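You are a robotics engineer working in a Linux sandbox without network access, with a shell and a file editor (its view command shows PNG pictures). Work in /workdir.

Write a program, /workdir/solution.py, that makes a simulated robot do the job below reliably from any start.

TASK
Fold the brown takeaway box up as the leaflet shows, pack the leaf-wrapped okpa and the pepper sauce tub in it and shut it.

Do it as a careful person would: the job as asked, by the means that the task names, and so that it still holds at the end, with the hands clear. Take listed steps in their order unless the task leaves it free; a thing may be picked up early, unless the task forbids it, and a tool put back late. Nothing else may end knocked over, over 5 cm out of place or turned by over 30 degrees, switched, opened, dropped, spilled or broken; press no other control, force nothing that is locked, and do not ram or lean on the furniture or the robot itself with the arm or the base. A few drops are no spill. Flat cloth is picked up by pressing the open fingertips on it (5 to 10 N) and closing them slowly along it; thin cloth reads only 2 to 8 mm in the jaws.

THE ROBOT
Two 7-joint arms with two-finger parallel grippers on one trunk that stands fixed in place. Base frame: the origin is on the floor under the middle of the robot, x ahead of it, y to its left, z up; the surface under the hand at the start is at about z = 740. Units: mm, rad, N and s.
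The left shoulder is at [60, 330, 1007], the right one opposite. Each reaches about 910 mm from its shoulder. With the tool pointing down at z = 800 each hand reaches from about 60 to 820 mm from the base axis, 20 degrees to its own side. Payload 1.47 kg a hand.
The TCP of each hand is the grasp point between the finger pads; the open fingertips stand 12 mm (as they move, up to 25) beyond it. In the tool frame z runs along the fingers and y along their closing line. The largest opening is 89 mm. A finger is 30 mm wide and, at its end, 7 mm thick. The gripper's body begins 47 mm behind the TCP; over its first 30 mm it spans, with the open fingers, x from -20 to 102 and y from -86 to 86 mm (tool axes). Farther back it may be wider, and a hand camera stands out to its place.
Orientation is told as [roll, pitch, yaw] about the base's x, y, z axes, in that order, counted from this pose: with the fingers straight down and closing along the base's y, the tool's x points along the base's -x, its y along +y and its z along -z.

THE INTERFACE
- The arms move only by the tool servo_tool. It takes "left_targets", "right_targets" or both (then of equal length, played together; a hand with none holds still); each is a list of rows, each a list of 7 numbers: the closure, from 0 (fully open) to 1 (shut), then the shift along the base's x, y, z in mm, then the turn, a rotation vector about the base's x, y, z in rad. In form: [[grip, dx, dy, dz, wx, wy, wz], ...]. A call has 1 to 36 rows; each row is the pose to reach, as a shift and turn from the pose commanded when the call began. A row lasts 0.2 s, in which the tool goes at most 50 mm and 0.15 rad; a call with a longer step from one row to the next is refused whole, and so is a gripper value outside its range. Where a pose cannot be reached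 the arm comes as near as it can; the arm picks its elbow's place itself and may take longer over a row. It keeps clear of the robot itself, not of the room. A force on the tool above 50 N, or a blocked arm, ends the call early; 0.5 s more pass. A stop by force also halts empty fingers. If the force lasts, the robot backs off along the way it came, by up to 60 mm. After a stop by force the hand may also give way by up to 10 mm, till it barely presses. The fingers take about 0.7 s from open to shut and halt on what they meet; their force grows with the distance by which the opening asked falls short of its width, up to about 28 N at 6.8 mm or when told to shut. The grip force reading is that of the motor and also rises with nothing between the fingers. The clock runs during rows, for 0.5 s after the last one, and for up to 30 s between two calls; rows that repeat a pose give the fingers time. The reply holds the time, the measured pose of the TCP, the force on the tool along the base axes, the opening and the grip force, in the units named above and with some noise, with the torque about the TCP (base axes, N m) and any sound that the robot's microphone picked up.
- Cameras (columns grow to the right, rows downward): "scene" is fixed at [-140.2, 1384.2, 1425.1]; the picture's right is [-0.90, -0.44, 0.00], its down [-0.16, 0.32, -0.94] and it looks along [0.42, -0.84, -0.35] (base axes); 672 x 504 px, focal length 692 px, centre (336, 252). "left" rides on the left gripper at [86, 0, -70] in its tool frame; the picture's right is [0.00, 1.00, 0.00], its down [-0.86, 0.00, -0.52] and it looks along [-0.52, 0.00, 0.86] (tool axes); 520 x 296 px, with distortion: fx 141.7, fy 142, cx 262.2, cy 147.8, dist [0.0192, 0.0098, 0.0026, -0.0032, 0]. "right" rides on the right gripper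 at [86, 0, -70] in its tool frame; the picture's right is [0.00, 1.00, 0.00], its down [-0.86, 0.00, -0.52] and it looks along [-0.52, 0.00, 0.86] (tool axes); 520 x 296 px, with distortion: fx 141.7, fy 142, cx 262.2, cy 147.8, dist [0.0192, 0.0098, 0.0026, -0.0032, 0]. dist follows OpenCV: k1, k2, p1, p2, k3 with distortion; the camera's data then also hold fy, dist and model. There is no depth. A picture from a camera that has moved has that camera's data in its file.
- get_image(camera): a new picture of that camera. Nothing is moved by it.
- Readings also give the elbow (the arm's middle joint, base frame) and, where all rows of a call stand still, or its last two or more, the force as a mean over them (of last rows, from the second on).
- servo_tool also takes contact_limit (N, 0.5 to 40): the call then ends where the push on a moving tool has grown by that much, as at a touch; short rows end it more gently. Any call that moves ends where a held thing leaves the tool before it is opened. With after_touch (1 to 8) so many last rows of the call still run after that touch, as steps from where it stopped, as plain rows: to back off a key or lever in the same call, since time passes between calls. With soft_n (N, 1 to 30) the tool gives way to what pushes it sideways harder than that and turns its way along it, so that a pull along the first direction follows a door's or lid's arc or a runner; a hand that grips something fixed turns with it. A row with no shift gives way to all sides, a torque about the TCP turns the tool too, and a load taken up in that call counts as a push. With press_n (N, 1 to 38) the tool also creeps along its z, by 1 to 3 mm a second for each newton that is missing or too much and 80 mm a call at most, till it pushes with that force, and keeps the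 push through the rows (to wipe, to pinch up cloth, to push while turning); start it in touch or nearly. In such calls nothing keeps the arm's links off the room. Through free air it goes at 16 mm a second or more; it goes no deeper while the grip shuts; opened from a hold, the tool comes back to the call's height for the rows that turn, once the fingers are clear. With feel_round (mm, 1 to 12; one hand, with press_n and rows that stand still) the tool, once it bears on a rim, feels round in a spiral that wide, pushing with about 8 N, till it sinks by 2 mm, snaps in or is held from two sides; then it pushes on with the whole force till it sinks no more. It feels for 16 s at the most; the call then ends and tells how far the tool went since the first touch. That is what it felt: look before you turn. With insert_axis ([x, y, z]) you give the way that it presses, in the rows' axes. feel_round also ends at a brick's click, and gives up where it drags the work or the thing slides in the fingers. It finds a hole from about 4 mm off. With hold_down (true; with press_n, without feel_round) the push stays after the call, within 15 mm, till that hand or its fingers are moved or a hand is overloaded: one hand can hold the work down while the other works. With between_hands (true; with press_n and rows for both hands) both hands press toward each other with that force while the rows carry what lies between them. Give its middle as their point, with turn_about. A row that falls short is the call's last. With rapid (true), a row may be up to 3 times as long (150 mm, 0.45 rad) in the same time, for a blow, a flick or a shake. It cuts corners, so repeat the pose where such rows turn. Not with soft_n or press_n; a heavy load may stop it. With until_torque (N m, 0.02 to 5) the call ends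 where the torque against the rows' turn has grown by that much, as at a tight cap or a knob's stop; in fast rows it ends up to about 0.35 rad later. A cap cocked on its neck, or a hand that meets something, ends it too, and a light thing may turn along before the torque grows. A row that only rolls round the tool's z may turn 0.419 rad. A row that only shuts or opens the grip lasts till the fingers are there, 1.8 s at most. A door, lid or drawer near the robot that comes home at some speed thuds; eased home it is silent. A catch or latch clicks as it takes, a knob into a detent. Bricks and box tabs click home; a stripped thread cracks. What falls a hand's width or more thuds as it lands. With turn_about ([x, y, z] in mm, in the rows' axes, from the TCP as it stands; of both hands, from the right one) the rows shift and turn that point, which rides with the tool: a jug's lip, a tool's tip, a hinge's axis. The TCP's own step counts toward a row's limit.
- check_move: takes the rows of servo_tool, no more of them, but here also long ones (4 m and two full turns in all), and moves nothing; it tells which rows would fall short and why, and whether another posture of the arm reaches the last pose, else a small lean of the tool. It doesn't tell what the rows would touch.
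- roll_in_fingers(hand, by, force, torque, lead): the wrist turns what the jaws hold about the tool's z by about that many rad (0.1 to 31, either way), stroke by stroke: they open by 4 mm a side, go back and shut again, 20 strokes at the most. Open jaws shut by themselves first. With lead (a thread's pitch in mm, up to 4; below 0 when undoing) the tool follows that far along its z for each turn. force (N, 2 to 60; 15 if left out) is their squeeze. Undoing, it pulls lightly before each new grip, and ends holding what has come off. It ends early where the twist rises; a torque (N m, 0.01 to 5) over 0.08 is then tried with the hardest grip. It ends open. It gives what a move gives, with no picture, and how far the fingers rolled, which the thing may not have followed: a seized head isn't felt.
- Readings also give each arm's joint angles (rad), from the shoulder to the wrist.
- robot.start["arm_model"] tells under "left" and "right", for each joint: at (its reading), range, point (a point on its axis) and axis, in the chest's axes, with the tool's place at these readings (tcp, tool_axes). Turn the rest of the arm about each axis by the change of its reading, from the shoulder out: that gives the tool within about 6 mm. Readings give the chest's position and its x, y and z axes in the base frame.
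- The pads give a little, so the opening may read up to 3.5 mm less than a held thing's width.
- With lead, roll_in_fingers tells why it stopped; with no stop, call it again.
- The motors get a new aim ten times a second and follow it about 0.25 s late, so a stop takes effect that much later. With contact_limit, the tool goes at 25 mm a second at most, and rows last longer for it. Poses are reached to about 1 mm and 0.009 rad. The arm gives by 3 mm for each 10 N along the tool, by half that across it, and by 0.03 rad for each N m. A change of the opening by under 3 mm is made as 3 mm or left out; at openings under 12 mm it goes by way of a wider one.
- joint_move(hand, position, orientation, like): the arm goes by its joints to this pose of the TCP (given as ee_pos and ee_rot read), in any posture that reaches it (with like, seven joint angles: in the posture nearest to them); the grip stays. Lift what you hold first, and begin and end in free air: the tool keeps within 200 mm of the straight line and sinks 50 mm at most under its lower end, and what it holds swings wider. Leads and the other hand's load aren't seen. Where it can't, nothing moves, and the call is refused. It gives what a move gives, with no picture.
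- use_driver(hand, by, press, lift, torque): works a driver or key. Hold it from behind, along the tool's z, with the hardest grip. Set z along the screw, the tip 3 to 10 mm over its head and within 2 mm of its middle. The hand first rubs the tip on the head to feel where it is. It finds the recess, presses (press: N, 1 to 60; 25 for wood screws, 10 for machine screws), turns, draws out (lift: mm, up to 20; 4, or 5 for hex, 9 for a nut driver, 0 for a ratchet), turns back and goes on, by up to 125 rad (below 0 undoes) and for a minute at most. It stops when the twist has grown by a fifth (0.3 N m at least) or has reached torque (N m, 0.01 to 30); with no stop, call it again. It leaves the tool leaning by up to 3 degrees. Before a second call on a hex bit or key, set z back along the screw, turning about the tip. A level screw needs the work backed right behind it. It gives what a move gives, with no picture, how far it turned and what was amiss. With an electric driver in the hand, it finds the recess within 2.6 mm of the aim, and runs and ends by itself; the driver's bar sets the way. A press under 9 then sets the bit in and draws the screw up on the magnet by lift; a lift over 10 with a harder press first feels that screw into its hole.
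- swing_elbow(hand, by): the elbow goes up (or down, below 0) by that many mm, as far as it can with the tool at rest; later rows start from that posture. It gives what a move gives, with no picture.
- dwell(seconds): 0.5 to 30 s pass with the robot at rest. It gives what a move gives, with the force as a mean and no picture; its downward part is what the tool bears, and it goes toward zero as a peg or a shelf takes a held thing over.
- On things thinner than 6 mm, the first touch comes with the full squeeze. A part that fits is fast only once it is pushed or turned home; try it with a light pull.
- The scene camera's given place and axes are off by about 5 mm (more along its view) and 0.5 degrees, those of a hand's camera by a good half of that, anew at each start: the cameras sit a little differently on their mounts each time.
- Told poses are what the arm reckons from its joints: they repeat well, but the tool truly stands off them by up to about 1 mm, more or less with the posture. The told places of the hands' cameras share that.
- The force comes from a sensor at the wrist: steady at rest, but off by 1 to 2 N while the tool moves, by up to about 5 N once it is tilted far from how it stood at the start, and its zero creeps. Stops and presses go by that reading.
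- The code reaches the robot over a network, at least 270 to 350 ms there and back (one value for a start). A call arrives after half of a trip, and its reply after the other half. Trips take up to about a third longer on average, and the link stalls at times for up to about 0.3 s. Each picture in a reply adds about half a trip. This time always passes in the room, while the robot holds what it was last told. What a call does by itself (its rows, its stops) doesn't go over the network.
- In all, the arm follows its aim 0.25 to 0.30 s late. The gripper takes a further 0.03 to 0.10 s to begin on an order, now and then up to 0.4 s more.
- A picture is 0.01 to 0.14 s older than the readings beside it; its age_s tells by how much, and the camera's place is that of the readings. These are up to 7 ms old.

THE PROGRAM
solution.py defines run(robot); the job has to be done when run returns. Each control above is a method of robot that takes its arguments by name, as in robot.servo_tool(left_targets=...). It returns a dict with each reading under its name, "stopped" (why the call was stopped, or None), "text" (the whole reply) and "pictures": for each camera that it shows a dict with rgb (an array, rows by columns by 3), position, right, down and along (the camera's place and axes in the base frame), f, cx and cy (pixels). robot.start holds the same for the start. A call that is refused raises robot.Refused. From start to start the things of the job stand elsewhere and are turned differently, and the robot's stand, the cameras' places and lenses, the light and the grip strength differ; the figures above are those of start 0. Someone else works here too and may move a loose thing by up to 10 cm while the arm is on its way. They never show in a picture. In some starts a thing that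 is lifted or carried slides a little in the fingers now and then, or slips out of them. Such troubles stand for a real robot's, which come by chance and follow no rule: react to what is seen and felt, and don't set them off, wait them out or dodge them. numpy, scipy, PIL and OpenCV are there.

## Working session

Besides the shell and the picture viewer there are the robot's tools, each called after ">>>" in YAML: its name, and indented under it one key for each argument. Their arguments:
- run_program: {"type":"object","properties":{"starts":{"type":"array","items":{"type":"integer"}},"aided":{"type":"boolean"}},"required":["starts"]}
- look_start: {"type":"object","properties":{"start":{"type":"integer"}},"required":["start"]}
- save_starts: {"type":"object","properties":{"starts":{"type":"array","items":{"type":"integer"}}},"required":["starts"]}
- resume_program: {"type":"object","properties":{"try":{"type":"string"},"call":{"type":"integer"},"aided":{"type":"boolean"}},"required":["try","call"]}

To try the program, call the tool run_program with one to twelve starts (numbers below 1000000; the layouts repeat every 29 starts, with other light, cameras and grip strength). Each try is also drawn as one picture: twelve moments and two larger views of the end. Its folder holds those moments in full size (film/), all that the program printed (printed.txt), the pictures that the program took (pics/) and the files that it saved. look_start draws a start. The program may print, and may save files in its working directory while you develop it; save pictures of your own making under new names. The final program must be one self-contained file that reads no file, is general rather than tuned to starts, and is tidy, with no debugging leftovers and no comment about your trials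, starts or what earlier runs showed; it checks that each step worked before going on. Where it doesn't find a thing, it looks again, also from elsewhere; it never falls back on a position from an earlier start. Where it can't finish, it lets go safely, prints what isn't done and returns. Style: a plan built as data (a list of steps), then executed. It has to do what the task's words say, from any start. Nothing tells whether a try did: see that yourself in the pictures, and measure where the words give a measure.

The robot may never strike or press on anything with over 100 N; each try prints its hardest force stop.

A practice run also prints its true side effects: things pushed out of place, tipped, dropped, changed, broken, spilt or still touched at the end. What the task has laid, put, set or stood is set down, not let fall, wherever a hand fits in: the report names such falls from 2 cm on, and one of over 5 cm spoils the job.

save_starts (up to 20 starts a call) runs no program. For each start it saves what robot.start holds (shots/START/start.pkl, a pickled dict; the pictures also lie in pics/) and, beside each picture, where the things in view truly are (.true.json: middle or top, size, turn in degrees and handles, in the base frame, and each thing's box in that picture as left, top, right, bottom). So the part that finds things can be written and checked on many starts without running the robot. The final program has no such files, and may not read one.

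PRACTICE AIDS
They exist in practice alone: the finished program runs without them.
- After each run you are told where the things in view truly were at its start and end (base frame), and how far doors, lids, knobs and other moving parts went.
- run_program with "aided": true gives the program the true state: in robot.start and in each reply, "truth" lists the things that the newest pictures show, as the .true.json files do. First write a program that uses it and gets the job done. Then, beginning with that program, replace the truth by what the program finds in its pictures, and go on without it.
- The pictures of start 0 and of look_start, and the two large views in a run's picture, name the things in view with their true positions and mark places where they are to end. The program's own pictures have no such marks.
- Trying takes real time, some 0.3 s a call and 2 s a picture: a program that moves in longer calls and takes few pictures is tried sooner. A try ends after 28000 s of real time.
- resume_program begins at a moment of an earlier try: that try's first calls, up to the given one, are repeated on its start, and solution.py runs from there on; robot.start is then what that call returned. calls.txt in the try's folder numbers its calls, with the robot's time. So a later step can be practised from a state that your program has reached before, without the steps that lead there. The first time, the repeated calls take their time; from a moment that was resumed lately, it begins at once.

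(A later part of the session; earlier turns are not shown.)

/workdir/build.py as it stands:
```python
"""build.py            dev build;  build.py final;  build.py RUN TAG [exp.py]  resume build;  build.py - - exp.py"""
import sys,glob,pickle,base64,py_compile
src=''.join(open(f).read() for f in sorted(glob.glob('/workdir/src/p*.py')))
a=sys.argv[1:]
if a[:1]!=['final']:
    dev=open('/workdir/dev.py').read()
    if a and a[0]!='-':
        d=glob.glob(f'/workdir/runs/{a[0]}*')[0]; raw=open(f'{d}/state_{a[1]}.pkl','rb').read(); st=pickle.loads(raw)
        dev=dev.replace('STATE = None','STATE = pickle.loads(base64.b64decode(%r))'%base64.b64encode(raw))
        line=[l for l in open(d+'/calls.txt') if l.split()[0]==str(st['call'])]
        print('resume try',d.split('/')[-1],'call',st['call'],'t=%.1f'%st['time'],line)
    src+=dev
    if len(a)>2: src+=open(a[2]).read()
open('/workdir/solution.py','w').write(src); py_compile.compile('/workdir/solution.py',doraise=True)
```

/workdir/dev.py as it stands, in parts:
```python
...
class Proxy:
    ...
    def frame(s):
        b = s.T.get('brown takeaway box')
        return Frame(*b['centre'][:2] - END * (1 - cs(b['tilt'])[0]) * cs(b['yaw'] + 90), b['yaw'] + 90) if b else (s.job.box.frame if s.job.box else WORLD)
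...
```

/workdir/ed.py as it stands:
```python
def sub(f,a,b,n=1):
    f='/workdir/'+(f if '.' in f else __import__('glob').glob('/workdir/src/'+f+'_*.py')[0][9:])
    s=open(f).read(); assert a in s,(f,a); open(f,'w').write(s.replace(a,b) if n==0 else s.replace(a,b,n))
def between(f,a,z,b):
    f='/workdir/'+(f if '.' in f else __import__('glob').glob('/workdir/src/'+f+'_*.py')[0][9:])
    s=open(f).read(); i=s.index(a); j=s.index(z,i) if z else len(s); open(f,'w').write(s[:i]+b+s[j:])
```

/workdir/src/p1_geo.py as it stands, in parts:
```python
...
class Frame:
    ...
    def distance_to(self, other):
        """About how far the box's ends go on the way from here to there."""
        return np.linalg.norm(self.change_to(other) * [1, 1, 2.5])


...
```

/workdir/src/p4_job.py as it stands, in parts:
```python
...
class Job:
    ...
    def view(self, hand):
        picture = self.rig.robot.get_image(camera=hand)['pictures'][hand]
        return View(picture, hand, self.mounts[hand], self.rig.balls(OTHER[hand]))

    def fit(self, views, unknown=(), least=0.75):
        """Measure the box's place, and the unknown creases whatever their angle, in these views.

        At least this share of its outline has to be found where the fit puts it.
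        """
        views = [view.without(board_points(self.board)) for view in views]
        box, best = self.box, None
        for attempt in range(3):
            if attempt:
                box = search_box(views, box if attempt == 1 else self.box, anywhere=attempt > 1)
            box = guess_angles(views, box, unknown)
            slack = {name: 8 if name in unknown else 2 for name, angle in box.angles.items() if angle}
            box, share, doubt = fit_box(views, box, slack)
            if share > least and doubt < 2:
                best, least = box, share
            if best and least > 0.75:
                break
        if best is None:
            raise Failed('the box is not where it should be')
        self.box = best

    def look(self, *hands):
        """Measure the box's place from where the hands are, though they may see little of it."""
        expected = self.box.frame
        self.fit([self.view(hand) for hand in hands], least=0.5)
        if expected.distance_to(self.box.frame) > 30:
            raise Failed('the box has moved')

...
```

View /tmp/o.png

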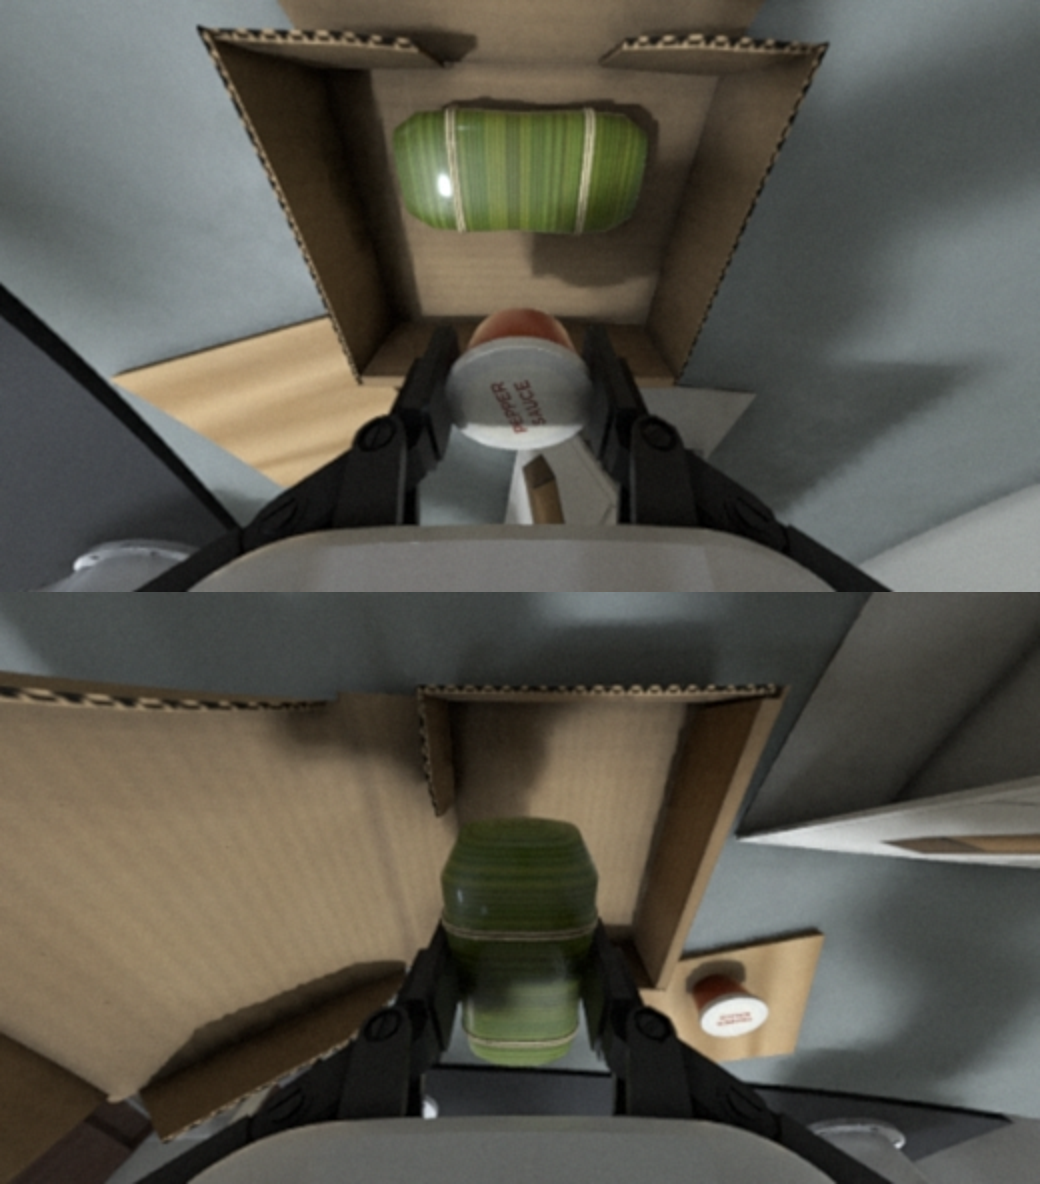

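```bash
cd /workdir && python3 - <<'EOF'
from ed import *
sub('p4',"""            if share > least and doubt < 2:
                best, least = box, share
""","""            rival = best is not None and best.frame.distance_to(box.frame) > 15
            if share > least + 0.2 * rival and doubt < 2:
                best, least = box, share
""")
sub('p4',"""        self.fit([self.view(hand) for hand in hands], least=0.5)
        if expected""","""        self.fit([self.view(hand) for hand in hands], least=0.42)
        if expected""")
EOF
grep -n 'job.look\|\.look(' src/*.py; grep -n -B22 -A12 'click home' runs/071_start123/log.txt | cut -c1-150
```

```text
src/p5_fold.py:19:        job.look(hand)
src/p5_fold.py:60:    job.look(pinch.hand)
src/p5_fold.py:99:        job.look(self.hand, self.holder)
src/p5_fold.py:101:        job.look(self.hand)
src/p5_fold.py:217:        job.look(hand)
src/p5_fold.py:282:        job.look(hand)
src/p6_lid.py:131:            job.look(self.hand)
src/p6_lid.py:196:        job.look('right', 'left')
206-202 s r:-202,-1,5.4 g0
207-203 s r:-102,-0,72.2 g0 F-2,0,1 FW=50 IW=62 WT=8
208-204 s r:-50,-1,68.7 g0 F-1,1,2 FW=89 IW=65 LFE=90
209-205 s r:-74,-0,68.2 g50 F0,0,3 FW=85 IW=69
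210-206 s r:-74,-0,62.7 g50 F-1,0,3
211-207 s r:-57,0,47.2 g44 F-1,1,4 FW=90 IW=84 WT=12
212-208 s r:-57,-0,40.7 g44 F-1,0,3 IW=97
213-209 s r:-59,1,35.1 g39 F-2,1,4 IW=110
214-210 s r:-60,1,30.4 g36 IW=119 WT=10 j[ 0.5  0.8  0.6  1.5 -0.6  0.9 -0.6] stopped in row 4 (right hand): the held thing left the tool; the command
215-211 s r:-62,1,27.6 g32 F-3,-3,10 IW=122 WT=15
216-212 s r:-66,1,24.3 g25 F-1,-2,8 IW=126 RS=86 WT=23
217-213 s r:-68,1,23.0 g19 F-1,-6,5 IW=124 WT=35
218-214 s r:-70,3,31.7 g16 F-2,-6,-0 IW=122 WT=45
219-215 P r:-71,4,25.8 g14 F-12,-14,35 IW=117 LS=88 RS=88 WT=56
220-216 P r:-73,5,25.3 g10 F-14,-14,36 IW=120 WT=58
221-217 P r:-70,5,23.2 g17 F-12,-10,36 IW=104 WT=69
222-218 P r:-71,6,23.3 g14 F-11,-12,36
223-219 P r:-70,5,23.5 g16 F-11,-8,36
224-220 P r:-71,6,23.4 g14 F-11,-11,38
225-221 P r:-70,6,23.3 g17 F-10,-8,37
226-222 s r:-71,7,27.2 g19 F-1,6,11 IW=101
227-223 s r:-69,1,88.0 g18 FW=52 IW=73 LFE=87 LS=86 RFE=87 RS=84 WT=38
228:   FAILED the tabs do not click home
229-224 s r:-68,0,132.7 g18
230-225 s l:45,0,113.7 g0 box=488,209,19,t0
231-226 J r:-159,-346,289.4 g18 j[ 0.3 -0.2  0.1  2.   0.   1.3 -1.2]
232-227 s r:-159,-346,290.1 g0
233-228 J l:-11,-3,158.5 g0 j[-1.3  0.5  1.7  2.2 -0.5  1.1  1. ]
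234-229 s l:-11,-3,169.6 g89
235-   fit l err -0.4,-0.5,-0.5 share 0.98 doubt 0.4  FW 53/52 WT 36/38 IW 76/73
236-== step 3 raise the front wall and lock it call 230 t=571 {'FW': 52, 'IW': 73, 'LBE': 87, 'LFE': 87, 'LS': 86, 'RBE': 87, 'RFE': 87, 'RS': 84, 'WT
237-   chose [488. 208.  18.] RollFront{'hand': 'right', 'yaw': -90} room 15 0.0s
238-231 J r:-166,2,101.4 g0 j[ 0.4  0.5  0.7  1.9 -0.5  0.9 -0.5]
239-232 s r:-167,0,102.0 g44
240-233 J l:40,-1,122.6 g89 j[-0.6  0.6  0.9  1.7 -0.3  1.4 -0.8]
```

```bash
cd /workdir && cat src/p5_fold.py src/p7_plan.py
```

```text
# ---------------------------------------------------------------- ways to work on the box
# Each class is one way of doing a step. poses(frame) gives the pairs of poses that have to be
# free for it with the box at that place, and run(job) does it.

class Pinch:
    """A hand that pinches a side wall at u, leaning by pitch, while the tray is tipped by tilt."""

    def __init__(self, hand, side, yaw, tilt=0, pitch=0, u=0):
        self.hand, self.side, self.yaw, self.tilt, self.pitch, self.u = hand, side, yaw, tilt, pitch, u

    def pose(self, frame, height=16, gap=0, slope=88):
        s, (out, up) = SIGN[self.side], cs(slope) * height
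        point = [END, 0, CARD / 2] + rot(Y, self.tilt) @ [self.u - END, s * (SIDE + out), up]
        return frame.pose(*point, self.yaw, (self.pitch, s * (90 - slope)), gap)

    def take(self, job, height=16):
        rig, hand, name = job.rig, self.hand, f'{self.side} side'
        job.travel(hand, drawn_back(self.pose(job.box.frame, height, 44), 110))
        job.look(hand)
        astride = self.pose(job.box.frame, height, 44, min(job.box.angles[name] + 4, 88))
        rig.go({hand: [drawn_back(astride, 55), astride]}, step=20, wait=1)
        rig.holding.add(hand)
        rig.go({hand: [self.pose(job.box.frame, height, gap) for gap in (30, 20, 10, 0)]}, wait=4)
        if not 1 < rig.pose(hand)[6] < 9:
            raise Failed('the side wall is not in the fingers')
        job.box = job.box.with_angles({name: max(87, job.box.angles[name])})

    def release(self, job):
        job.rig.grip(self.hand, 24)
        job.rig.withdraw(self.hand)


def slide_box(job, goal):
    """Take the box by a side wall and slide it to the goal, round whatever is in the way."""
    start = job.box.frame
    change = start.change_to(goal)
    paths = []
    for via in product((0, -60, 60), (0, 60, 120, -60), (0, -0.5, 0.5)):
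        middle = start.place + change / 2 + np.multiply(via, [1, 1, change[2]])
        places = np.r_[np.linspace(start.place, middle, 6), np.linspace(middle, start.place + change, 6)[1:]]
        paths.append([Frame(*place) for place in places])
    pinches = [Pinch(hand, side, yaw, job.box.angles['base']) for hand, side, yaw in product(HANDS, HANDS, (180, 0))
               if job.box.angles[f'{side} side'] > 60]

    def clearance(choice, floor):
        path, pinch = choice
        gaps = [job.room.query(Box(frame, job.box.angles).placed())[0].min() for frame in path]
        least = min(ROOMY, min(gaps) + max(0, ROOMY - min(gaps[0], gaps[-1])))
        if least <= floor:
            return least
        return min(least, job.clearance([{pinch.hand: pinch.pose(frame, gap=44)} for frame in path], floor))

    path, pinch = best_of(product(paths, pinches), clearance)
    job.make_room(pinch.hand, [pinch.pose(frame) for frame in path])
    pinch.take(job)
    path[0] = job.box.frame
    job.rig.go({pinch.hand: [pinch.pose(frame, 17.5) for frame in path]}, step=15, turn=4, wait=2)
    job.box = Box(goal, job.box.angles)
    pinch.release(job)
    job.look(pinch.hand)


def best_of(choices, clearance):
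    """The first choice with plenty of room, or else the one with most."""
    best, most = None, -ROOMY
    for choice in choices:
        room = clearance(choice, most)
        if room > most:
            best, most = choice, room
        if most >= ROOMY:
            break
    if best is None:
        raise Failed('there is no room to work')
    return best


class EdgeWork:
    """One hand lifts a flat flap by its edge while the other holds the box down."""

    def __init__(self, hand, yaw, crease, outward, length, hold):
        self.hand, self.holder, self.yaw, self.length, self.hold = hand, OTHER[hand], yaw, length, hold
        self.crease, self.outward = np.array(crease, float), np.array(outward, float)

    def holding(self, frame, w=CARD):
        u, v, yaw, lean = self.hold
        return resting_on(frame.pose(u, v, 0, yaw, lean), w)

    def pad(self, frame, out, w, lean=5, gap=44):
        """The pose with the outer pad's lower edge this far out from the crease, and this high."""
        back, up = gap / 2 * cs(lean)
        return frame.pose(*self.crease + self.outward * (out - back), w + up, self.yaw, self.outward * lean, gap)

    def hover(self, frame):
        return self.pad(frame, self.length + 6, 100)

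    def take_hold(self, job):
        job.travel(self.hand, self.hover(job.box.frame))
        job.travel(self.holder, self.holding(job.box.frame, 110))
        job.look(self.hand, self.holder)
        job.rig.hold_down(self.holder, self.holding(job.box.frame), 30)
        job.look(self.hand)

    def touch_table(self, job):
        """Bring the pad down beside the flap's edge. Gives the height at which it grazes the table."""
        rig, frame, out = job.rig, job.box.frame, self.length + 6
        rig.go({self.hand: [self.pad(frame, out, 25), self.pad(frame, out, 5)]}, wait=2)
        unloaded, w = rig.force(self.hand), 0.5
        while w > -3.5:
            rig.go({self.hand: self.pad(frame, out, w)}, step=2, wait=2)
            if (rig.force(self.hand) - unloaded)[2] > 1.3:
                break
            w -= 0.8
        return w, unloaded

    def catch(self, job, push, angles):
        """Press the pad against the edge and raise it by friction. Gives whether it came along."""
        rig, frame = job.rig, job.box.frame
        outward = frame.axes @ np.r_[self.outward, 0]
        w, unloaded = self.touch_table(job)
        rows = [self.pad(frame, 6 + self.length * cs(angle)[0], w + (self.length - 3) * cs(angle)[1])
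                for angle in [0] * 12 + list(angles)]
        rig.go({self.hand: rows}, wait=1, press_n=push, insert_axis=(-outward).tolist())
        return np.linalg.norm(rig.force(self.hand) - unloaded) > 2

    def back_off(self, job):
        job.rig.go({self.hand: shifted(job.rig.aims[self.hand], job.box.frame.axes @ np.r_[self.outward * 24, 0])},
                   step=10, wait=3)
        job.rig.settle(self.hand)


class FoldFlap(EdgeWork):
    """Lift a flap, fold it well beyond upright and let it spring back."""

    def __init__(self, name, hand, yaw, u, hold):
        crease, outward = PANELS[name][1:3]
        length, self.overfold = {'side': (WALL, 151), 'wing': (WING, 162), 'flap': (FLAP, 128)}[name.split()[-1]]
        super().__init__(hand, yaw, (u, crease[1]), outward, length, hold)
        self.name = name

    def behind(self, frame, angle):
        """The pose with the pad on the flap's outer face."""
        out, up = (self.length - 10) * cs(angle) + CARD / 2 * cs(angle - 90)
        return self.pad(frame, out, CARD / 2 + up, np.interp(angle, [70, 120], [5, 28]))

    def poses(self, frame):
        mine = (self.behind(frame, self.overfold), self.pad(frame, self.length + 16, 0), self.hover(frame))
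        return [{self.hand: pose, self.holder: self.holding(frame)} for pose in mine] + [
            {self.hand: self.hover(frame), self.holder: self.holding(frame, 110)}]

    def raise_edge(self, job):
        """Each catch leaves the edge a little higher, till the pad can take it half way up."""
        for push, top in ((11, 28), (8, 50), (12, 28), (8, 50)):
            caught = self.catch(job, push, np.linspace(0, top, 7)[1:])
            self.back_off(job)
            if caught and top > 45:
                return
        raise Failed(f'the edge of the {self.name} does not come up')

    def run(self, job):
        rig, hand = job.rig, self.hand
        self.take_hold(job)
        frame, angle = job.box.frame, job.box.angles[self.name]
        if angle < 30:
            self.raise_edge(job)
            rig.go({hand: [self.pad(frame, self.length + 8, 4)] + [self.behind(frame, a) for a in (15, 30, 45)]}, step=10)
        else:
            rig.go({hand: [self.pad(frame, self.length + 6, 30), self.behind(frame, min(angle - 20, 60))]}, step=15)
        rig.go({hand: [self.behind(frame, a) for a in np.linspace(60, self.overfold, 12)]})
        rig.dwell(9)
        rig.go({hand: [self.behind(frame, a) for a in np.linspace(self.overfold, self.overfold / 2, 6)]})
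        rig.withdraw(hand)
        rig.withdraw(self.holder)
        ears = {ear: -10 for ear, (parent, *_) in PANELS.items() if parent == self.name}
        job.box = job.box.with_angles(ears | {self.name: 0.58 * self.overfold})
        job.inspect([self.name], 0.7 * self.crease[0])


def side_folds(job):
    """The ways to raise a side wall that is still down."""
    points = job.box.placed()
    raised = cKDTree(np.vstack([points[points[:, 2] > TABLE + 8], [0, 0, 0]]))
    stances = ((0, 0, 22), (0, 0, 10), (-40, -22, 8), (40, 22, 8))
    for (u, lengthwise, away), swap, yaw, holder_yaw, side in product(
            stances, (False, True), (180, 0), (180, 0, 90, -90), HANDS):
        hold = (u, -38 * SIGN[side], holder_yaw, (lengthwise, -away * SIGN[side]))
        way = FoldFlap(f'{side} side', OTHER[side] if swap else side, yaw, u, hold)
        pose = way.holding(job.box.frame)
        if job.box.angles[way.name] < 65 and gap_to(raised, hand_balls(tcp_of(pose), tool_axes(pose), 0)) > 3:
            yield way


class FoldEars:
    """Push both ears of a side wall round while the other hand pinches the opposite wall."""

    def __init__(self, side):
        self.hand, self.s = side, SIGN[side]
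        self.pinch = Pinch(OTHER[side], OTHER[side], 180)
        self.ears = {f'{side} front ear': -1, f'{side} back ear': 1}

    def behind(self, frame, end, angle, height=22, off=0):
        """The pose with a corner of the shut fingers on the ear's outer face."""
        out, up = cs(82)
        upward, inward, outward = np.array([0, self.s * out, up]), np.array([0, -self.s * up, out]), end * X
        along, across = 40 * cs(angle) + (CARD / 2 + off) * cs(angle - 90)
        corner = np.array([end * 73.2, self.s * SIDE, CARD / 2]) + height * upward + along * outward + across * inward
        return frame.pose(*corner + 15 * outward + np.interp(angle, [90, 91], [-12, 12]) * inward, 180, (0, self.s * 8))

    def poses(self, frame):
        return [{self.hand: self.behind(frame, end, angle, height, off), self.pinch.hand: self.pinch.pose(frame)}
                for end in (1, -1) for angle, height, off in ((0, 22, 28), (0, 90, 28), (95, 22, 0))]

    def run(self, job):
        rig, hand = job.rig, self.hand
        flat = {name: end for name, end in self.ears.items() if job.box.angles[name] < 65}
        job.travel(hand, self.behind(job.box.frame, next(iter(flat.values()), -1), 0, 110, 28))
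        self.pinch.take(job)
        job.look(hand)
        frame = job.box.frame
        for end in flat.values():
            rig.go({hand: [self.behind(frame, end, 0, height, 28) for height in (80, 22)]})
            rig.go({hand: [self.behind(frame, end, a) for a in (*range(0, 91, 10), *np.linspace(91, 160, 8))]}, step=8)
            rig.dwell(8)
            rig.go({hand: [self.behind(frame, end, a) for a in (140, 120, 100)] + [self.behind(frame, end, 100, 80)]})
        rig.withdraw(hand)
        self.pinch.release(job)
        job.box = job.box.with_angles(dict.fromkeys(flat, 87) | {f'{hand} side': 74})
        upright = Pinch(hand, hand, 180)
        upright.take(job)
        upright.release(job)
        job.inspect(flat)


class RollFront(EdgeWork):
    """Raise the front wall, roll its inner half over the ears and press the tabs into their slots."""

    def __init__(self):
        super().__init__('right', -90, (-END, 0), (-1, 0), 105.4, (35, 0, 90, (22, 0)))

    def inner_pad(self, frame, u, w, lean, gap):
        back, down = gap / 2 * cs(lean)
        return frame.pose(u - back, 0, w - down, self.yaw, (-lean, 0), gap)

    def finger_back(self, frame, wall, fold, off=0, lean=None, gap=0):
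        """The pose with the inner fingertip's back on the inner wall, or off it, with the walls at these angles."""
        out, w = 56.8 * cs(wall) + 34 * cs(wall + fold) + (CARD / 2 + off) * cs(wall + fold - 90)
        lean = np.interp(wall + fold, [90, 145, 165], [35, 20, 6]) if lean is None else lean
        return self.inner_pad(frame, *np.array([-END - out, CARD / 2 + w]) - 7 * cs(lean), lean, gap)

    def underneath(self, frame, out, w=9, lean=25):
        return self.inner_pad(frame, *np.array([-END - out, w]) - 7 * cs(lean), lean, 0)

    def rolling(self, frame, angle, lean):
        """The jaws astride the upright wall, with the inner wall turned down by this angle."""
        u, w = np.array([-68.8, 51.4]) + min(31 + angle / 15, 34) * cs(-angle) + CARD / 2 * cs(90 - angle)
        return self.inner_pad(frame, u, w, lean, (u + 79) / cs(lean)[0])

    def palm(self, frame, w, gap, lean=53):
        return frame.pose(-78.6 + gap / 2, 5, w, self.yaw, (0, -lean), gap)

    def poses(self, frame):
        mine = (self.underneath(frame, 85, 13, 35), self.pad(frame, 80, 35, -15), self.rolling(frame, 15, 14),
                self.rolling(frame, 75, 1), self.palm(frame, 20, 14), self.hover(frame))
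        return [{self.hand: pose, self.holder: self.holding(frame)} for pose in mine]

    def sprung_back(self, job, top, inner):
        """Note how the walls will stand if they are let go, since their outline hardly shows it."""
        least = {'front wall': 52, 'wall top': top, 'inner wall': inner}
        job.box = job.box.with_angles({name: max(job.box.angles[name], angle) for name, angle in least.items()})

    def kink(self, job):
        """Bend the inner wall up. The pad pushes hard and slanting down, so that the other creases stay flat."""
        rig, hand, frame = job.rig, self.hand, job.box.frame
        if not self.catch(job, 11, (2, 4, 6)):
            raise Failed('the edge of the inner wall does not come up')
        for stage in ((98, 16, -2), (94, 24, -12), (88, 31, -15)):
            rig.go({hand: self.pad(frame, *stage)}, step=1.5, turn=2, wait=1,
                   press_n=21, insert_axis=frame.axes[:, 0].tolist())
        rig.go({hand: [self.pad(frame, 76, 38, -12, 38), self.pad(frame, 66, 45, -5, 34)]}, step=3, turn=3, wait=2)
        rig.go({hand: [self.pad(frame, 95, 45), self.pad(frame, 115, 45), self.hover(frame)]}, wait=2)
        rig.settle(hand)
        job.box = job.box.with_angles({'inner wall': 33})
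        job.look(hand)

    def raise_wall(self, job):
        """Push the inner wall with the shut fingers till it lies nearly level, and open them across the front wall."""
        rig, frame, angles = job.rig, job.box.frame, job.box.angles
        wall, fold = angles['front wall'], angles['wall top'] + angles['inner wall']
        if wall < 25:
            path = [self.underneath(frame, 120, 70), self.underneath(frame, 120), self.underneath(frame, 100, 9, 28),
                    self.underneath(frame, 85, 13, 35)]
            wall, fold = -5, 66
        else:
            path = [shifted(self.finger_back(frame, wall, fold, 25), rise * Z) for rise in (30, 0)]
        last_fold = max(75, fold + 8)
        last_wall = max(165 - last_fold, wall)
        rig.go({self.hand: path[:2]}, wait=2)
        rig.go({self.hand: path[2:] + [self.finger_back(frame, *stage) for stage in np.linspace(
            (wall, fold), (last_wall, last_fold), 10)]}, step=4, wait=1)
        rig.go({self.hand: [self.finger_back(frame, last_wall, last_fold, 0, 5, gap) for gap in range(0, 51, 10)]}, wait=4)
        rig.go({self.hand: self.finger_back(frame, last_wall, last_fold, 0, 14, 50)}, step=4, wait=1)
        self.sprung_back(job, 5, 40)

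    def roll(self, job, unloaded):
        """With the outer pad behind the front wall, turn the inner wall down."""
        rig, hand, frame = job.rig, self.hand, job.box.frame
        push = 0
        for turn in ((0, 20), (15, 14), (30, 8), (45, 5), (60, 3), (75, 1)):
            if rig.go({hand: self.rolling(frame, *turn)}, step=4, wait=2, contact_limit=14):
                raise Failed('the inner wall does not turn down')
            push = max(push, (rig.force(hand) - unloaded)[2])
        if push < 2:
            raise Failed('the finger is not on the inner wall')
        self.sprung_back(job, 27, 72)
        rig.go({hand: self.palm(frame, 22, 13, 0)}, step=4, wait=4)

    def lock(self, job):
        """Lean over, press the wall's top with the palm and work the jaws till both tabs click."""
        rig, hand, frame = job.rig, self.hand, job.box.frame
        rig.go({hand: [self.palm(frame, 26, 13, 25), self.palm(frame, 33, 13)]}, step=3, turn=4, wait=2)
        for gap in (9, 0, 15, 0, 15, 0, 15):
            rig.go({hand: opened(rig.aims[hand], gap)}, wait=10, press_n=36, hold_down=True, insert_axis=[0, 0, -1])
            if gap == 15 and rig.heard.count('click') >= 2:
                rig.dwell(6)
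                break
        rig.go({hand: self.palm(frame, 40, 18)}, step=4, wait=3)
        rig.go({hand: [self.palm(frame, 55, 20, 25), self.palm(frame, 110, 20, 0)]}, step=10, wait=2)
        rig.settle(hand)
        if rig.heard.count('click') < 2:
            raise Failed('the tabs do not click home')

    def run(self, job):
        self.take_hold(job)
        if job.box.angles['front wall'] + job.box.angles['inner wall'] < 20:
            self.kink(job)
        unloaded, job.rig.heard = job.rig.force(self.hand), ''
        self.raise_wall(job)
        self.roll(job, unloaded)
        self.lock(job)
        job.rig.withdraw(self.holder)
        job.box = job.box.with_angles({'front wall': 89, 'wall top': 87, 'inner wall': 93, 'left side': 89, 'right side': 89})
        job.inspect()


# ---------------------------------------------------------------- the plan
# ways(job) gives the ways to do a step, station is where the box best lies for it (x, y, heading),
# and the step is done when the panels' angles are within their ranges and the food is in the box.
Step = namedtuple('Step', 'title ways station angles food', defaults=({}, ()))
TRIES = 6
UP, SQUARE = (65, 115), (78, 104)
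ACROSS, ASLANT, ALONG = (450, 215, 0), (430, 110, 50), (440, 110, 85)

PLAN = [
    Step('raise the sides', side_folds, ACROSS, {'left side': UP, 'right side': UP}),
    Step('turn the right ears in', lambda job: [FoldEars('right')], ACROSS, {'right front ear': UP, 'right back ear': UP}),
    Step('turn the left ears in', lambda job: [FoldEars('left')], ACROSS, {'left front ear': UP, 'left back ear': UP}),
    Step('raise the front wall and lock it', lambda job: [RollFront()], (485, 205, 10),
         {'front wall': SQUARE, 'wall top': SQUARE, 'inner wall': SQUARE}),
    Step('raise the back wall', tray_tips(90, 46), ASLANT, {'back wall': (30, 95)}),
    Step('fold the left wing', lid_folds('left wing', 200, (180, 0), (180, -50, 180, (-27, 10))), ASLANT,
         {'left wing': (83, 115)}),
    Step('fold the flap', lid_folds('flap', 269.7, (90, -90), (150, 0, -90, (-20, 0))), ALONG, {'flap': (58, 100)}),
    Step('fold the right wing', lid_folds('right wing', 205, (180, 0), (200, 45, -90, (-20, 0))), ALONG,
         {'right wing': (83, 115)}),
    Step('set the tray down', tray_tips(0), ALONG, {'base': (-8, 8)}),
    Step('pack the okpa', packings(OKPA, (90, -90)), ALONG, food=[OKPA.name]),
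    Step('pack the sauce tub', packings(TUB, (180, 0)), ALONG, food=[TUB.name]),
    Step('shut the lid', lambda job: [ShutLid()], ALONG, {'back wall': SQUARE, 'lid': SQUARE}),
]


def is_done(job, step):
    return set(job.packed) >= set(step.food) and all(
        low <= job.box.angles[name] <= high for name, (low, high) in step.angles.items())


def stations(job, station):
    """Places for the box, the best first: where it lies if that is near the station, then round the station."""
    here = job.box.frame
    if max(job.box.angles['left side'], job.box.angles['right side']) < UP[0]:
        return [here]
    best = Frame(*station)
    offsets = product(range(-60, 101, 20), range(-80, 121, 20), range(-30, 31, 10))
    frames = sorted((Frame(*best.place + offset) for offset in offsets), key=best.distance_to)
    return [here, *frames] if here.distance_to(best) < 60 else frames


def do(job, step):
    """Choose a place and a way with room enough, bring the box there and work on it."""
    def clearance(choice, floor):
        frame, way = choice
        stays = frame is job.box.frame and job.box.angles['base'] < 10
        least = ROOMY if stays else min(job.room.query(Box(frame, job.box.angles | tilt).placed())[0].min() - 5
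                                        for tilt in ({}, {'base': 0}))
        return min(least, job.clearance(way.poses(frame), floor)) if least > floor else least

    frame, way = best_of(product(stations(job, step.station), step.ways(job)), clearance)
    for _ in range(3):
        if job.box.frame.distance_to(frame) > 12:
            slide_box(job, frame)
    way.run(job)


def carry_out(job, step):
    """Work at a step till it is seen to be done. After a mishap the hands let go and the box is measured anew."""
    mishap = False
    for tries_left in range(TRIES, -1, -1):
        try:
            if mishap:
                job.let_go()
            if not job.surveyed:
                job.survey()
            elif mishap:
                job.find_again(step.angles)
            if is_done(job, step):
                return True
            if tries_left:
                do(job, step)
            mishap = False
        except Failed as trouble:
            print(f'While trying to {step.title}: {trouble}')
            mishap = True
    return False


def finish(job):
    job.let_go()
    for hand in HANDS:
        job.park(hand)


def run(robot):
    job = Job(robot)
    for number, step in enumerate(PLAN):
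        if not carry_out(job, step):
            print('Not done:', '; '.join(step.title for step in PLAN[number:]))
            break
    try:
        finish(job)
    except Failed as trouble:
        print(f'The hands may not be clear: {trouble}')
```

```bash
cd /workdir && python3 build.py && ./M 2>&1 | tail -5
```

```text
24 worst [16. 68.] J 36 ELB 0:-375 2s
25 worst [16. 35.] J 37 ELB -1:-388 2s
26 worst [16. 57.] J 35 ELB 2s
27 worst [16. 71.] J 36 ELB -1:-483 2s
28 worst [16. 99.] J 35 ELB -1:-466 2s
```

>>> run_program:
  starts: [134,127,146,161,169,170,171,172,173,151,156,159]
  aided: true

```text
start 134: the program ran to its end; ended at 1033 s after 429 calls; force stops 0; side effects: none; picture: runs/072_start134/film.png
truly, at the start (base frame, mm): brown takeaway box middle [515.0, 93.0, 741.0], turned -70.0 degrees; leaf-wrapped okpa middle [486.0, -198.0, 765.0], turned 28.0 degrees; brown takeaway box inside top [516.0, 93.0, 743.0], turned -70.0 degrees; pepper sauce tub middle [522.0, -277.0, 764.0], turned 25.0 degrees; serving board middle [503.0, -236.0, 744.0], turned 25.0 degrees; brown takeaway box front wall middle [419.0, 58.0, 741.0], turned to -0.0 degrees (shut 90.0, open 0.0); brown takeaway box left front ear middle [379.0, 167.0, 741.0], turned to -0.0 degrees (shut 90.0, open 0.0); brown takeaway box left side middle [475.0, 202.0, 741.0], turned to 0.0 degrees (shut 90.0, open 0.0); brown takeaway box wall top middle [393.0, 48.0, 741.0], turned to -0.0 degrees (shut 90.0, open 0.0); brown takeaway box inner wall middle [366.0, 39.0, 741.0], turned to -0.0 degrees (shut 90.0, open 0.0); brown takeaway box back wall middle [610.0, 128.0, 741.0], turned to -0.0 degrees (shut 90.0, open 0.0); brown takeaway box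 left back ear middle [570.0, 237.0, 741.0], turned to 0.0 degrees (shut 90.0, open 0.0); brown takeaway box right front ear middle [458.0, -52.0, 741.0], turned to -0.0 degrees (shut 90.0, open 0.0); brown takeaway box right side middle [555.0, -17.0, 741.0], turned to 0.0 degrees (shut 90.0, open 0.0); brown takeaway box right back ear middle [650.0, 18.0, 741.0], turned to 0.0 degrees (shut 90.0, open 0.0); brown takeaway box lid middle [701.0, 161.0, 741.0], turned to 0.0 degrees (shut 90.0, open 0.0)
truly, at the end (base frame, mm): serving board middle [503.0, -236.0, 744.0], turned 25.0 degrees; brown takeaway box wall top middle [430.0, 29.0, 792.0], turned to 85.9 degrees (shut 90.0, open 0.0); brown takeaway box front wall middle [430.0, 26.0, 767.0], turned to 89.4 degrees (shut 90.0, open 0.0); brown takeaway box lid flap middle [431.0, 37.0, 771.0], turned to 87.1 degrees (shut 90.0, open 0.0); brown takeaway box inner wall middle [430.0, 33.0, 767.0], turned to 93.3 degrees (shut 90.0, open 0.0); brown takeaway box lid middle [438.0, 109.0, 791.0], turned to 92.6 degrees (shut 90.0, open 0.0); brown takeaway box right side middle [528.0, 93.0, 767.0], turned to 89.5 degrees (shut 90.0, open 0.0); brown takeaway box back wall middle [444.0, 180.0, 767.0], turned to 87.5 degrees (shut 90.0, open 0.0); brown takeaway box left lid wing middle [353.0, 114.0, 772.0], turned to 96.6 degrees (shut 90.0, open 0.0); brown takeaway box left side middle [346.0, 111.0, 767.0], turned to 89.5 degrees (shut 90.0, open 0.0); box leaflet middle [804.0, -269.0, 873.0], turned -79.0 degrees; yellow t-shirt middle [700.0, 744.0, 775.0], its own corners (two of the hem, then the upper outer ends) [[695.0, 664.0, 742.0], [677.0, 739.0, 741.0], [798.0, 761.0, 741.0], [627.0, 684.0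, 743.0]], the middle of its top edge [752.0, 836.0, 742.0], 17% lying open
truly, parts that move: brown takeaway box front wall turns from 90 (shut) to 0 (open) degrees: -0 at the start, -0.2 to 90.5 on the way, 89.4 at the end; brown takeaway box left front ear turns from 90 (shut) to 0 (open) degrees: -0 at the start, -27.1 to 151.7 on the way, 89.6 at the end; brown takeaway box left side turns from 90 (shut) to 0 (open) degrees: 0 at the start, 0 to 145.9 on the way, 89.5 at the end; brown takeaway box wall top turns from 90 (shut) to 0 (open) degrees: -0 at the start, -0 to 88.3 on the way, 85.9 at the end; brown takeaway box inner wall turns from 90 (shut) to 0 (open) degrees: -0 at the start, -0 to 126.6 on the way, 93.3 at the end; brown takeaway box back wall turns from 90 (shut) to 0 (open) degrees: -0 at the start, -0.6 to 90.5 on the way, 87.5 at the end; brown takeaway box left back ear turns from 90 (shut) to 0 (open) degrees: 0 at the start, -27 to 150.4 on the way, 89.4 at the end; brown takeaway box right front ear turns from 90 (shut) to 0 (open) degrees: -0 at the start, -18.8 to 146.7 on the way, 89.6 at the end
t=1033 {'BW': 88, 'FW': 89, 'IW': 93, 'LBE': 89, 'LFE': 90, 'LLW': 97, 'LS': 90, 'L': 93, 'LF': 87, 'RBE': 89, 'RFE': 90, 'RLW': 95, 'RS': 90, 'WT': 86}

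start 127: the program ran to its end; ended at 1177 s after 470 calls; force stops 0; side effects: none; picture: runs/072_start127/film.png
truly, at the start (base frame, mm): brown takeaway box middle [401.0, 245.0, 741.0], turned -94.0 degrees; leaf-wrapped okpa middle [271.0, -49.0, 765.0], turned 116.0 degrees; brown takeaway box inside top [402.0, 245.0, 743.0], turned -94.0 degrees; pepper sauce tub middle [352.0, -15.0, 764.0], turned 113.0 degrees; brown takeaway box left side middle [408.0, 361.0, 741.0], turned to 0.0 degrees (shut 90.0, open 0.0); brown takeaway box left back ear middle [509.0, 355.0, 741.0], turned to 0.0 degrees (shut 90.0, open 0.0); brown takeaway box left front ear middle [306.0, 368.0, 741.0], turned to -0.0 degrees (shut 90.0, open 0.0); box leaflet middle [590.0, -181.0, 873.0], turned -91.0 degrees; brown takeaway box back wall middle [502.0, 238.0, 741.0], turned to -0.0 degrees (shut 90.0, open 0.0); brown takeaway box front wall middle [299.0, 251.0, 741.0], turned to -0.0 degrees (shut 90.0, open 0.0); brown takeaway box wall top middle [271.0, 253.0, 741.0], turned to -0.0 degrees (shut 90.0, open 0.0); brown takeaway box left lid wing middle [609.0, 338.0, 741.0], turned to 0.0 degrees (shut 90.0, open 0.0); serving board middle [310.0, -32.0, 744.0], turned 113.0 degrees; brown takeaway box right back ear middle [494.0, 122.0, 741.0], turned to 0.0 degrees (shut 90.0, open 0.0); brown takeaway box inner wall middle [243.0, 255.0, 741.0], turned to -0.0 degrees (shut 90.0, open 0.0); brown takeaway box right side middle [393.0, 129.0, 741.0], turned to 0.0 degrees (shut 90.0, open 0.0)
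truly, at the end (base frame, mm): box leaflet middle [590.0, -181.0, 873.0], turned -91.0 degrees; brown takeaway box back wall middle [458.0, 244.0, 767.0], turned to 87.5 degrees (shut 90.0, open 0.0); brown takeaway box left back ear middle [395.0, 255.0, 767.0], turned to 89.4 degrees (shut 90.0, open 0.0); serving board middle [310.0, -32.0, 744.0], turned 113.0 degrees; brown takeaway box wall top middle [421.0, 97.0, 792.0], turned to 86.2 degrees (shut 90.0, open 0.0); brown takeaway box lid middle [441.0, 175.0, 792.0], turned to 92.1 degrees (shut 90.0, open 0.0); brown takeaway box inner wall middle [422.0, 101.0, 767.0], turned to 93.0 degrees (shut 90.0, open 0.0); brown takeaway box left lid wing middle [357.0, 193.0, 773.0], turned to 94.6 degrees (shut 90.0, open 0.0); brown takeaway box left side middle [350.0, 191.0, 767.0], turned to 89.4 degrees (shut 90.0, open 0.0); brown takeaway box right side middle [528.0, 146.0, 767.0], turned to 89.4 degrees (shut 90.0, open 0.0)
truly, parts that move: brown takeaway box left side turns from 90 (shut) to 0 (open) degrees: 0 at the start, 0 to 143.9 on the way, 89.4 at the end; brown takeaway box left back ear turns from 90 (shut) to 0 (open) degrees: 0 at the start, -21.5 to 153 on the way, 89.4 at the end; brown takeaway box left front ear turns from 90 (shut) to 0 (open) degrees: -0 at the start, -21.5 to 149.7 on the way, 89.6 at the end; brown takeaway box back wall turns from 90 (shut) to 0 (open) degrees: -0 at the start, -0.7 to 90.5 on the way, 87.5 at the end; brown takeaway box front wall turns from 90 (shut) to 0 (open) degrees: -0 at the start, -0.1 to 90.5 on the way, 89.4 at the end; brown takeaway box wall top turns from 90 (shut) to 0 (open) degrees: -0 at the start, -0 to 88.3 on the way, 86.2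 at the end; brown takeaway box left lid wing turns from 90 (shut) to 0 (open) degrees: 0 at the start, 0 to 159.2 on the way, 94.6 at the end; brown takeaway box right back ear turns from 90 (shut) to 0 (open) degrees: 0 at the start, -21.8 to 151.2 on the way, 89.4 at the end
t=1177 {'BW': 88, 'FW': 89, 'IW': 93, 'LBE': 89, 'LFE': 90, 'LLW': 95, 'LS': 89, 'L': 92, 'LF': 88, 'RBE': 89, 'RFE': 90, 'RLW': 96, 'RS': 89, 'WT': 86}

start 146: the program ran to its end; ended at 1118 s after 433 calls; force stops 0; side effects: none; picture: runs/072_start146/film.png
truly, at the start (base frame, mm): brown takeaway box middle [605.0, 176.0, 741.0], turned 31.0 degrees; leaf-wrapped okpa middle [551.0, -208.0, 765.0], turned -132.0 degrees; brown takeaway box inside top [604.0, 178.0, 743.0], turned 31.0 degrees; pepper sauce tub middle [490.0, -146.0, 764.0], turned -135.0 degrees; brown takeaway box left back ear middle [452.0, 202.0, 741.0], turned to 0.0 degrees (shut 90.0, open 0.0); brown takeaway box left lid wing middle [409.0, 293.0, 741.0], turned to 0.0 degrees (shut 90.0, open 0.0); brown takeaway box back wall middle [551.0, 263.0, 741.0], turned to -0.0 degrees (shut 90.0, open 0.0); brown takeaway box lid middle [501.0, 346.0, 741.0], turned to 0.0 degrees (shut 90.0, open 0.0); brown takeaway box left side middle [505.0, 115.0, 741.0], turned to 0.0 degrees (shut 90.0, open 0.0); brown takeaway box lid flap middle [453.0, 424.0, 741.0], turned to 0.0 degrees (shut 90.0, open 0.0); brown takeaway box right lid wing middle [590.0, 404.0, 741.0], turned to 0.0 degrees (shut 90.0, open 0.0); brown takeaway box right back ear middle [651.0, 324.0, 741.0], turned to 0.0 degrees (shut 90.0, open 0.0); brown takeaway box left front ear middle [559.0, 28.0, 741.0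], turned to -0.0 degrees (shut 90.0, open 0.0); brown takeaway box right side middle [704.0, 237.0, 741.0], turned to 0.0 degrees (shut 90.0, open 0.0); brown takeaway box front wall middle [658.0, 90.0, 741.0], turned to -0.0 degrees (shut 90.0, open 0.0); brown takeaway box wall top middle [673.0, 65.0, 741.0], turned to -0.0 degrees (shut 90.0, open 0.0)
truly, at the end (base frame, mm): serving board middle [522.0, -178.0, 744.0], turned -135.0 degrees; brown takeaway box wall top middle [433.0, 29.0, 792.0], turned to 87.4 degrees (shut 90.0, open 0.0); brown takeaway box front wall middle [432.0, 26.0, 767.0], turned to 89.4 degrees (shut 90.0, open 0.0); brown takeaway box inner wall middle [433.0, 33.0, 767.0], turned to 91.7 degrees (shut 90.0, open 0.0); brown takeaway box lid middle [440.0, 109.0, 792.0], turned to 92.4 degrees (shut 90.0, open 0.0); brown takeaway box right side middle [531.0, 94.0, 767.0], turned to 89.5 degrees (shut 90.0, open 0.0); brown takeaway box back wall middle [446.0, 180.0, 767.0], turned to 87.5 degrees (shut 90.0, open 0.0); brown takeaway box left lid wing middle [355.0, 114.0, 773.0], turned to 95.8 degrees (shut 90.0, open 0.0); brown takeaway box left side middle [348.0, 110.0, 767.0], turned to 89.5 degrees (shut 90.0, open 0.0); box leaflet middle [821.0, -198.0, 873.0], turned -106.0 degrees; yellow t-shirt middle [700.0, 744.0, 775.0], its own corners (two of the hem, then the upper outer ends) [[695.0, 663.0, 742.0], [677.0, 739.0, 741.0], [798.0, 760.0, 741.0], [627.0, 683.0, 743.0]], the middle of its top edge [753.0, 836.0, 742.0], 17% lying open
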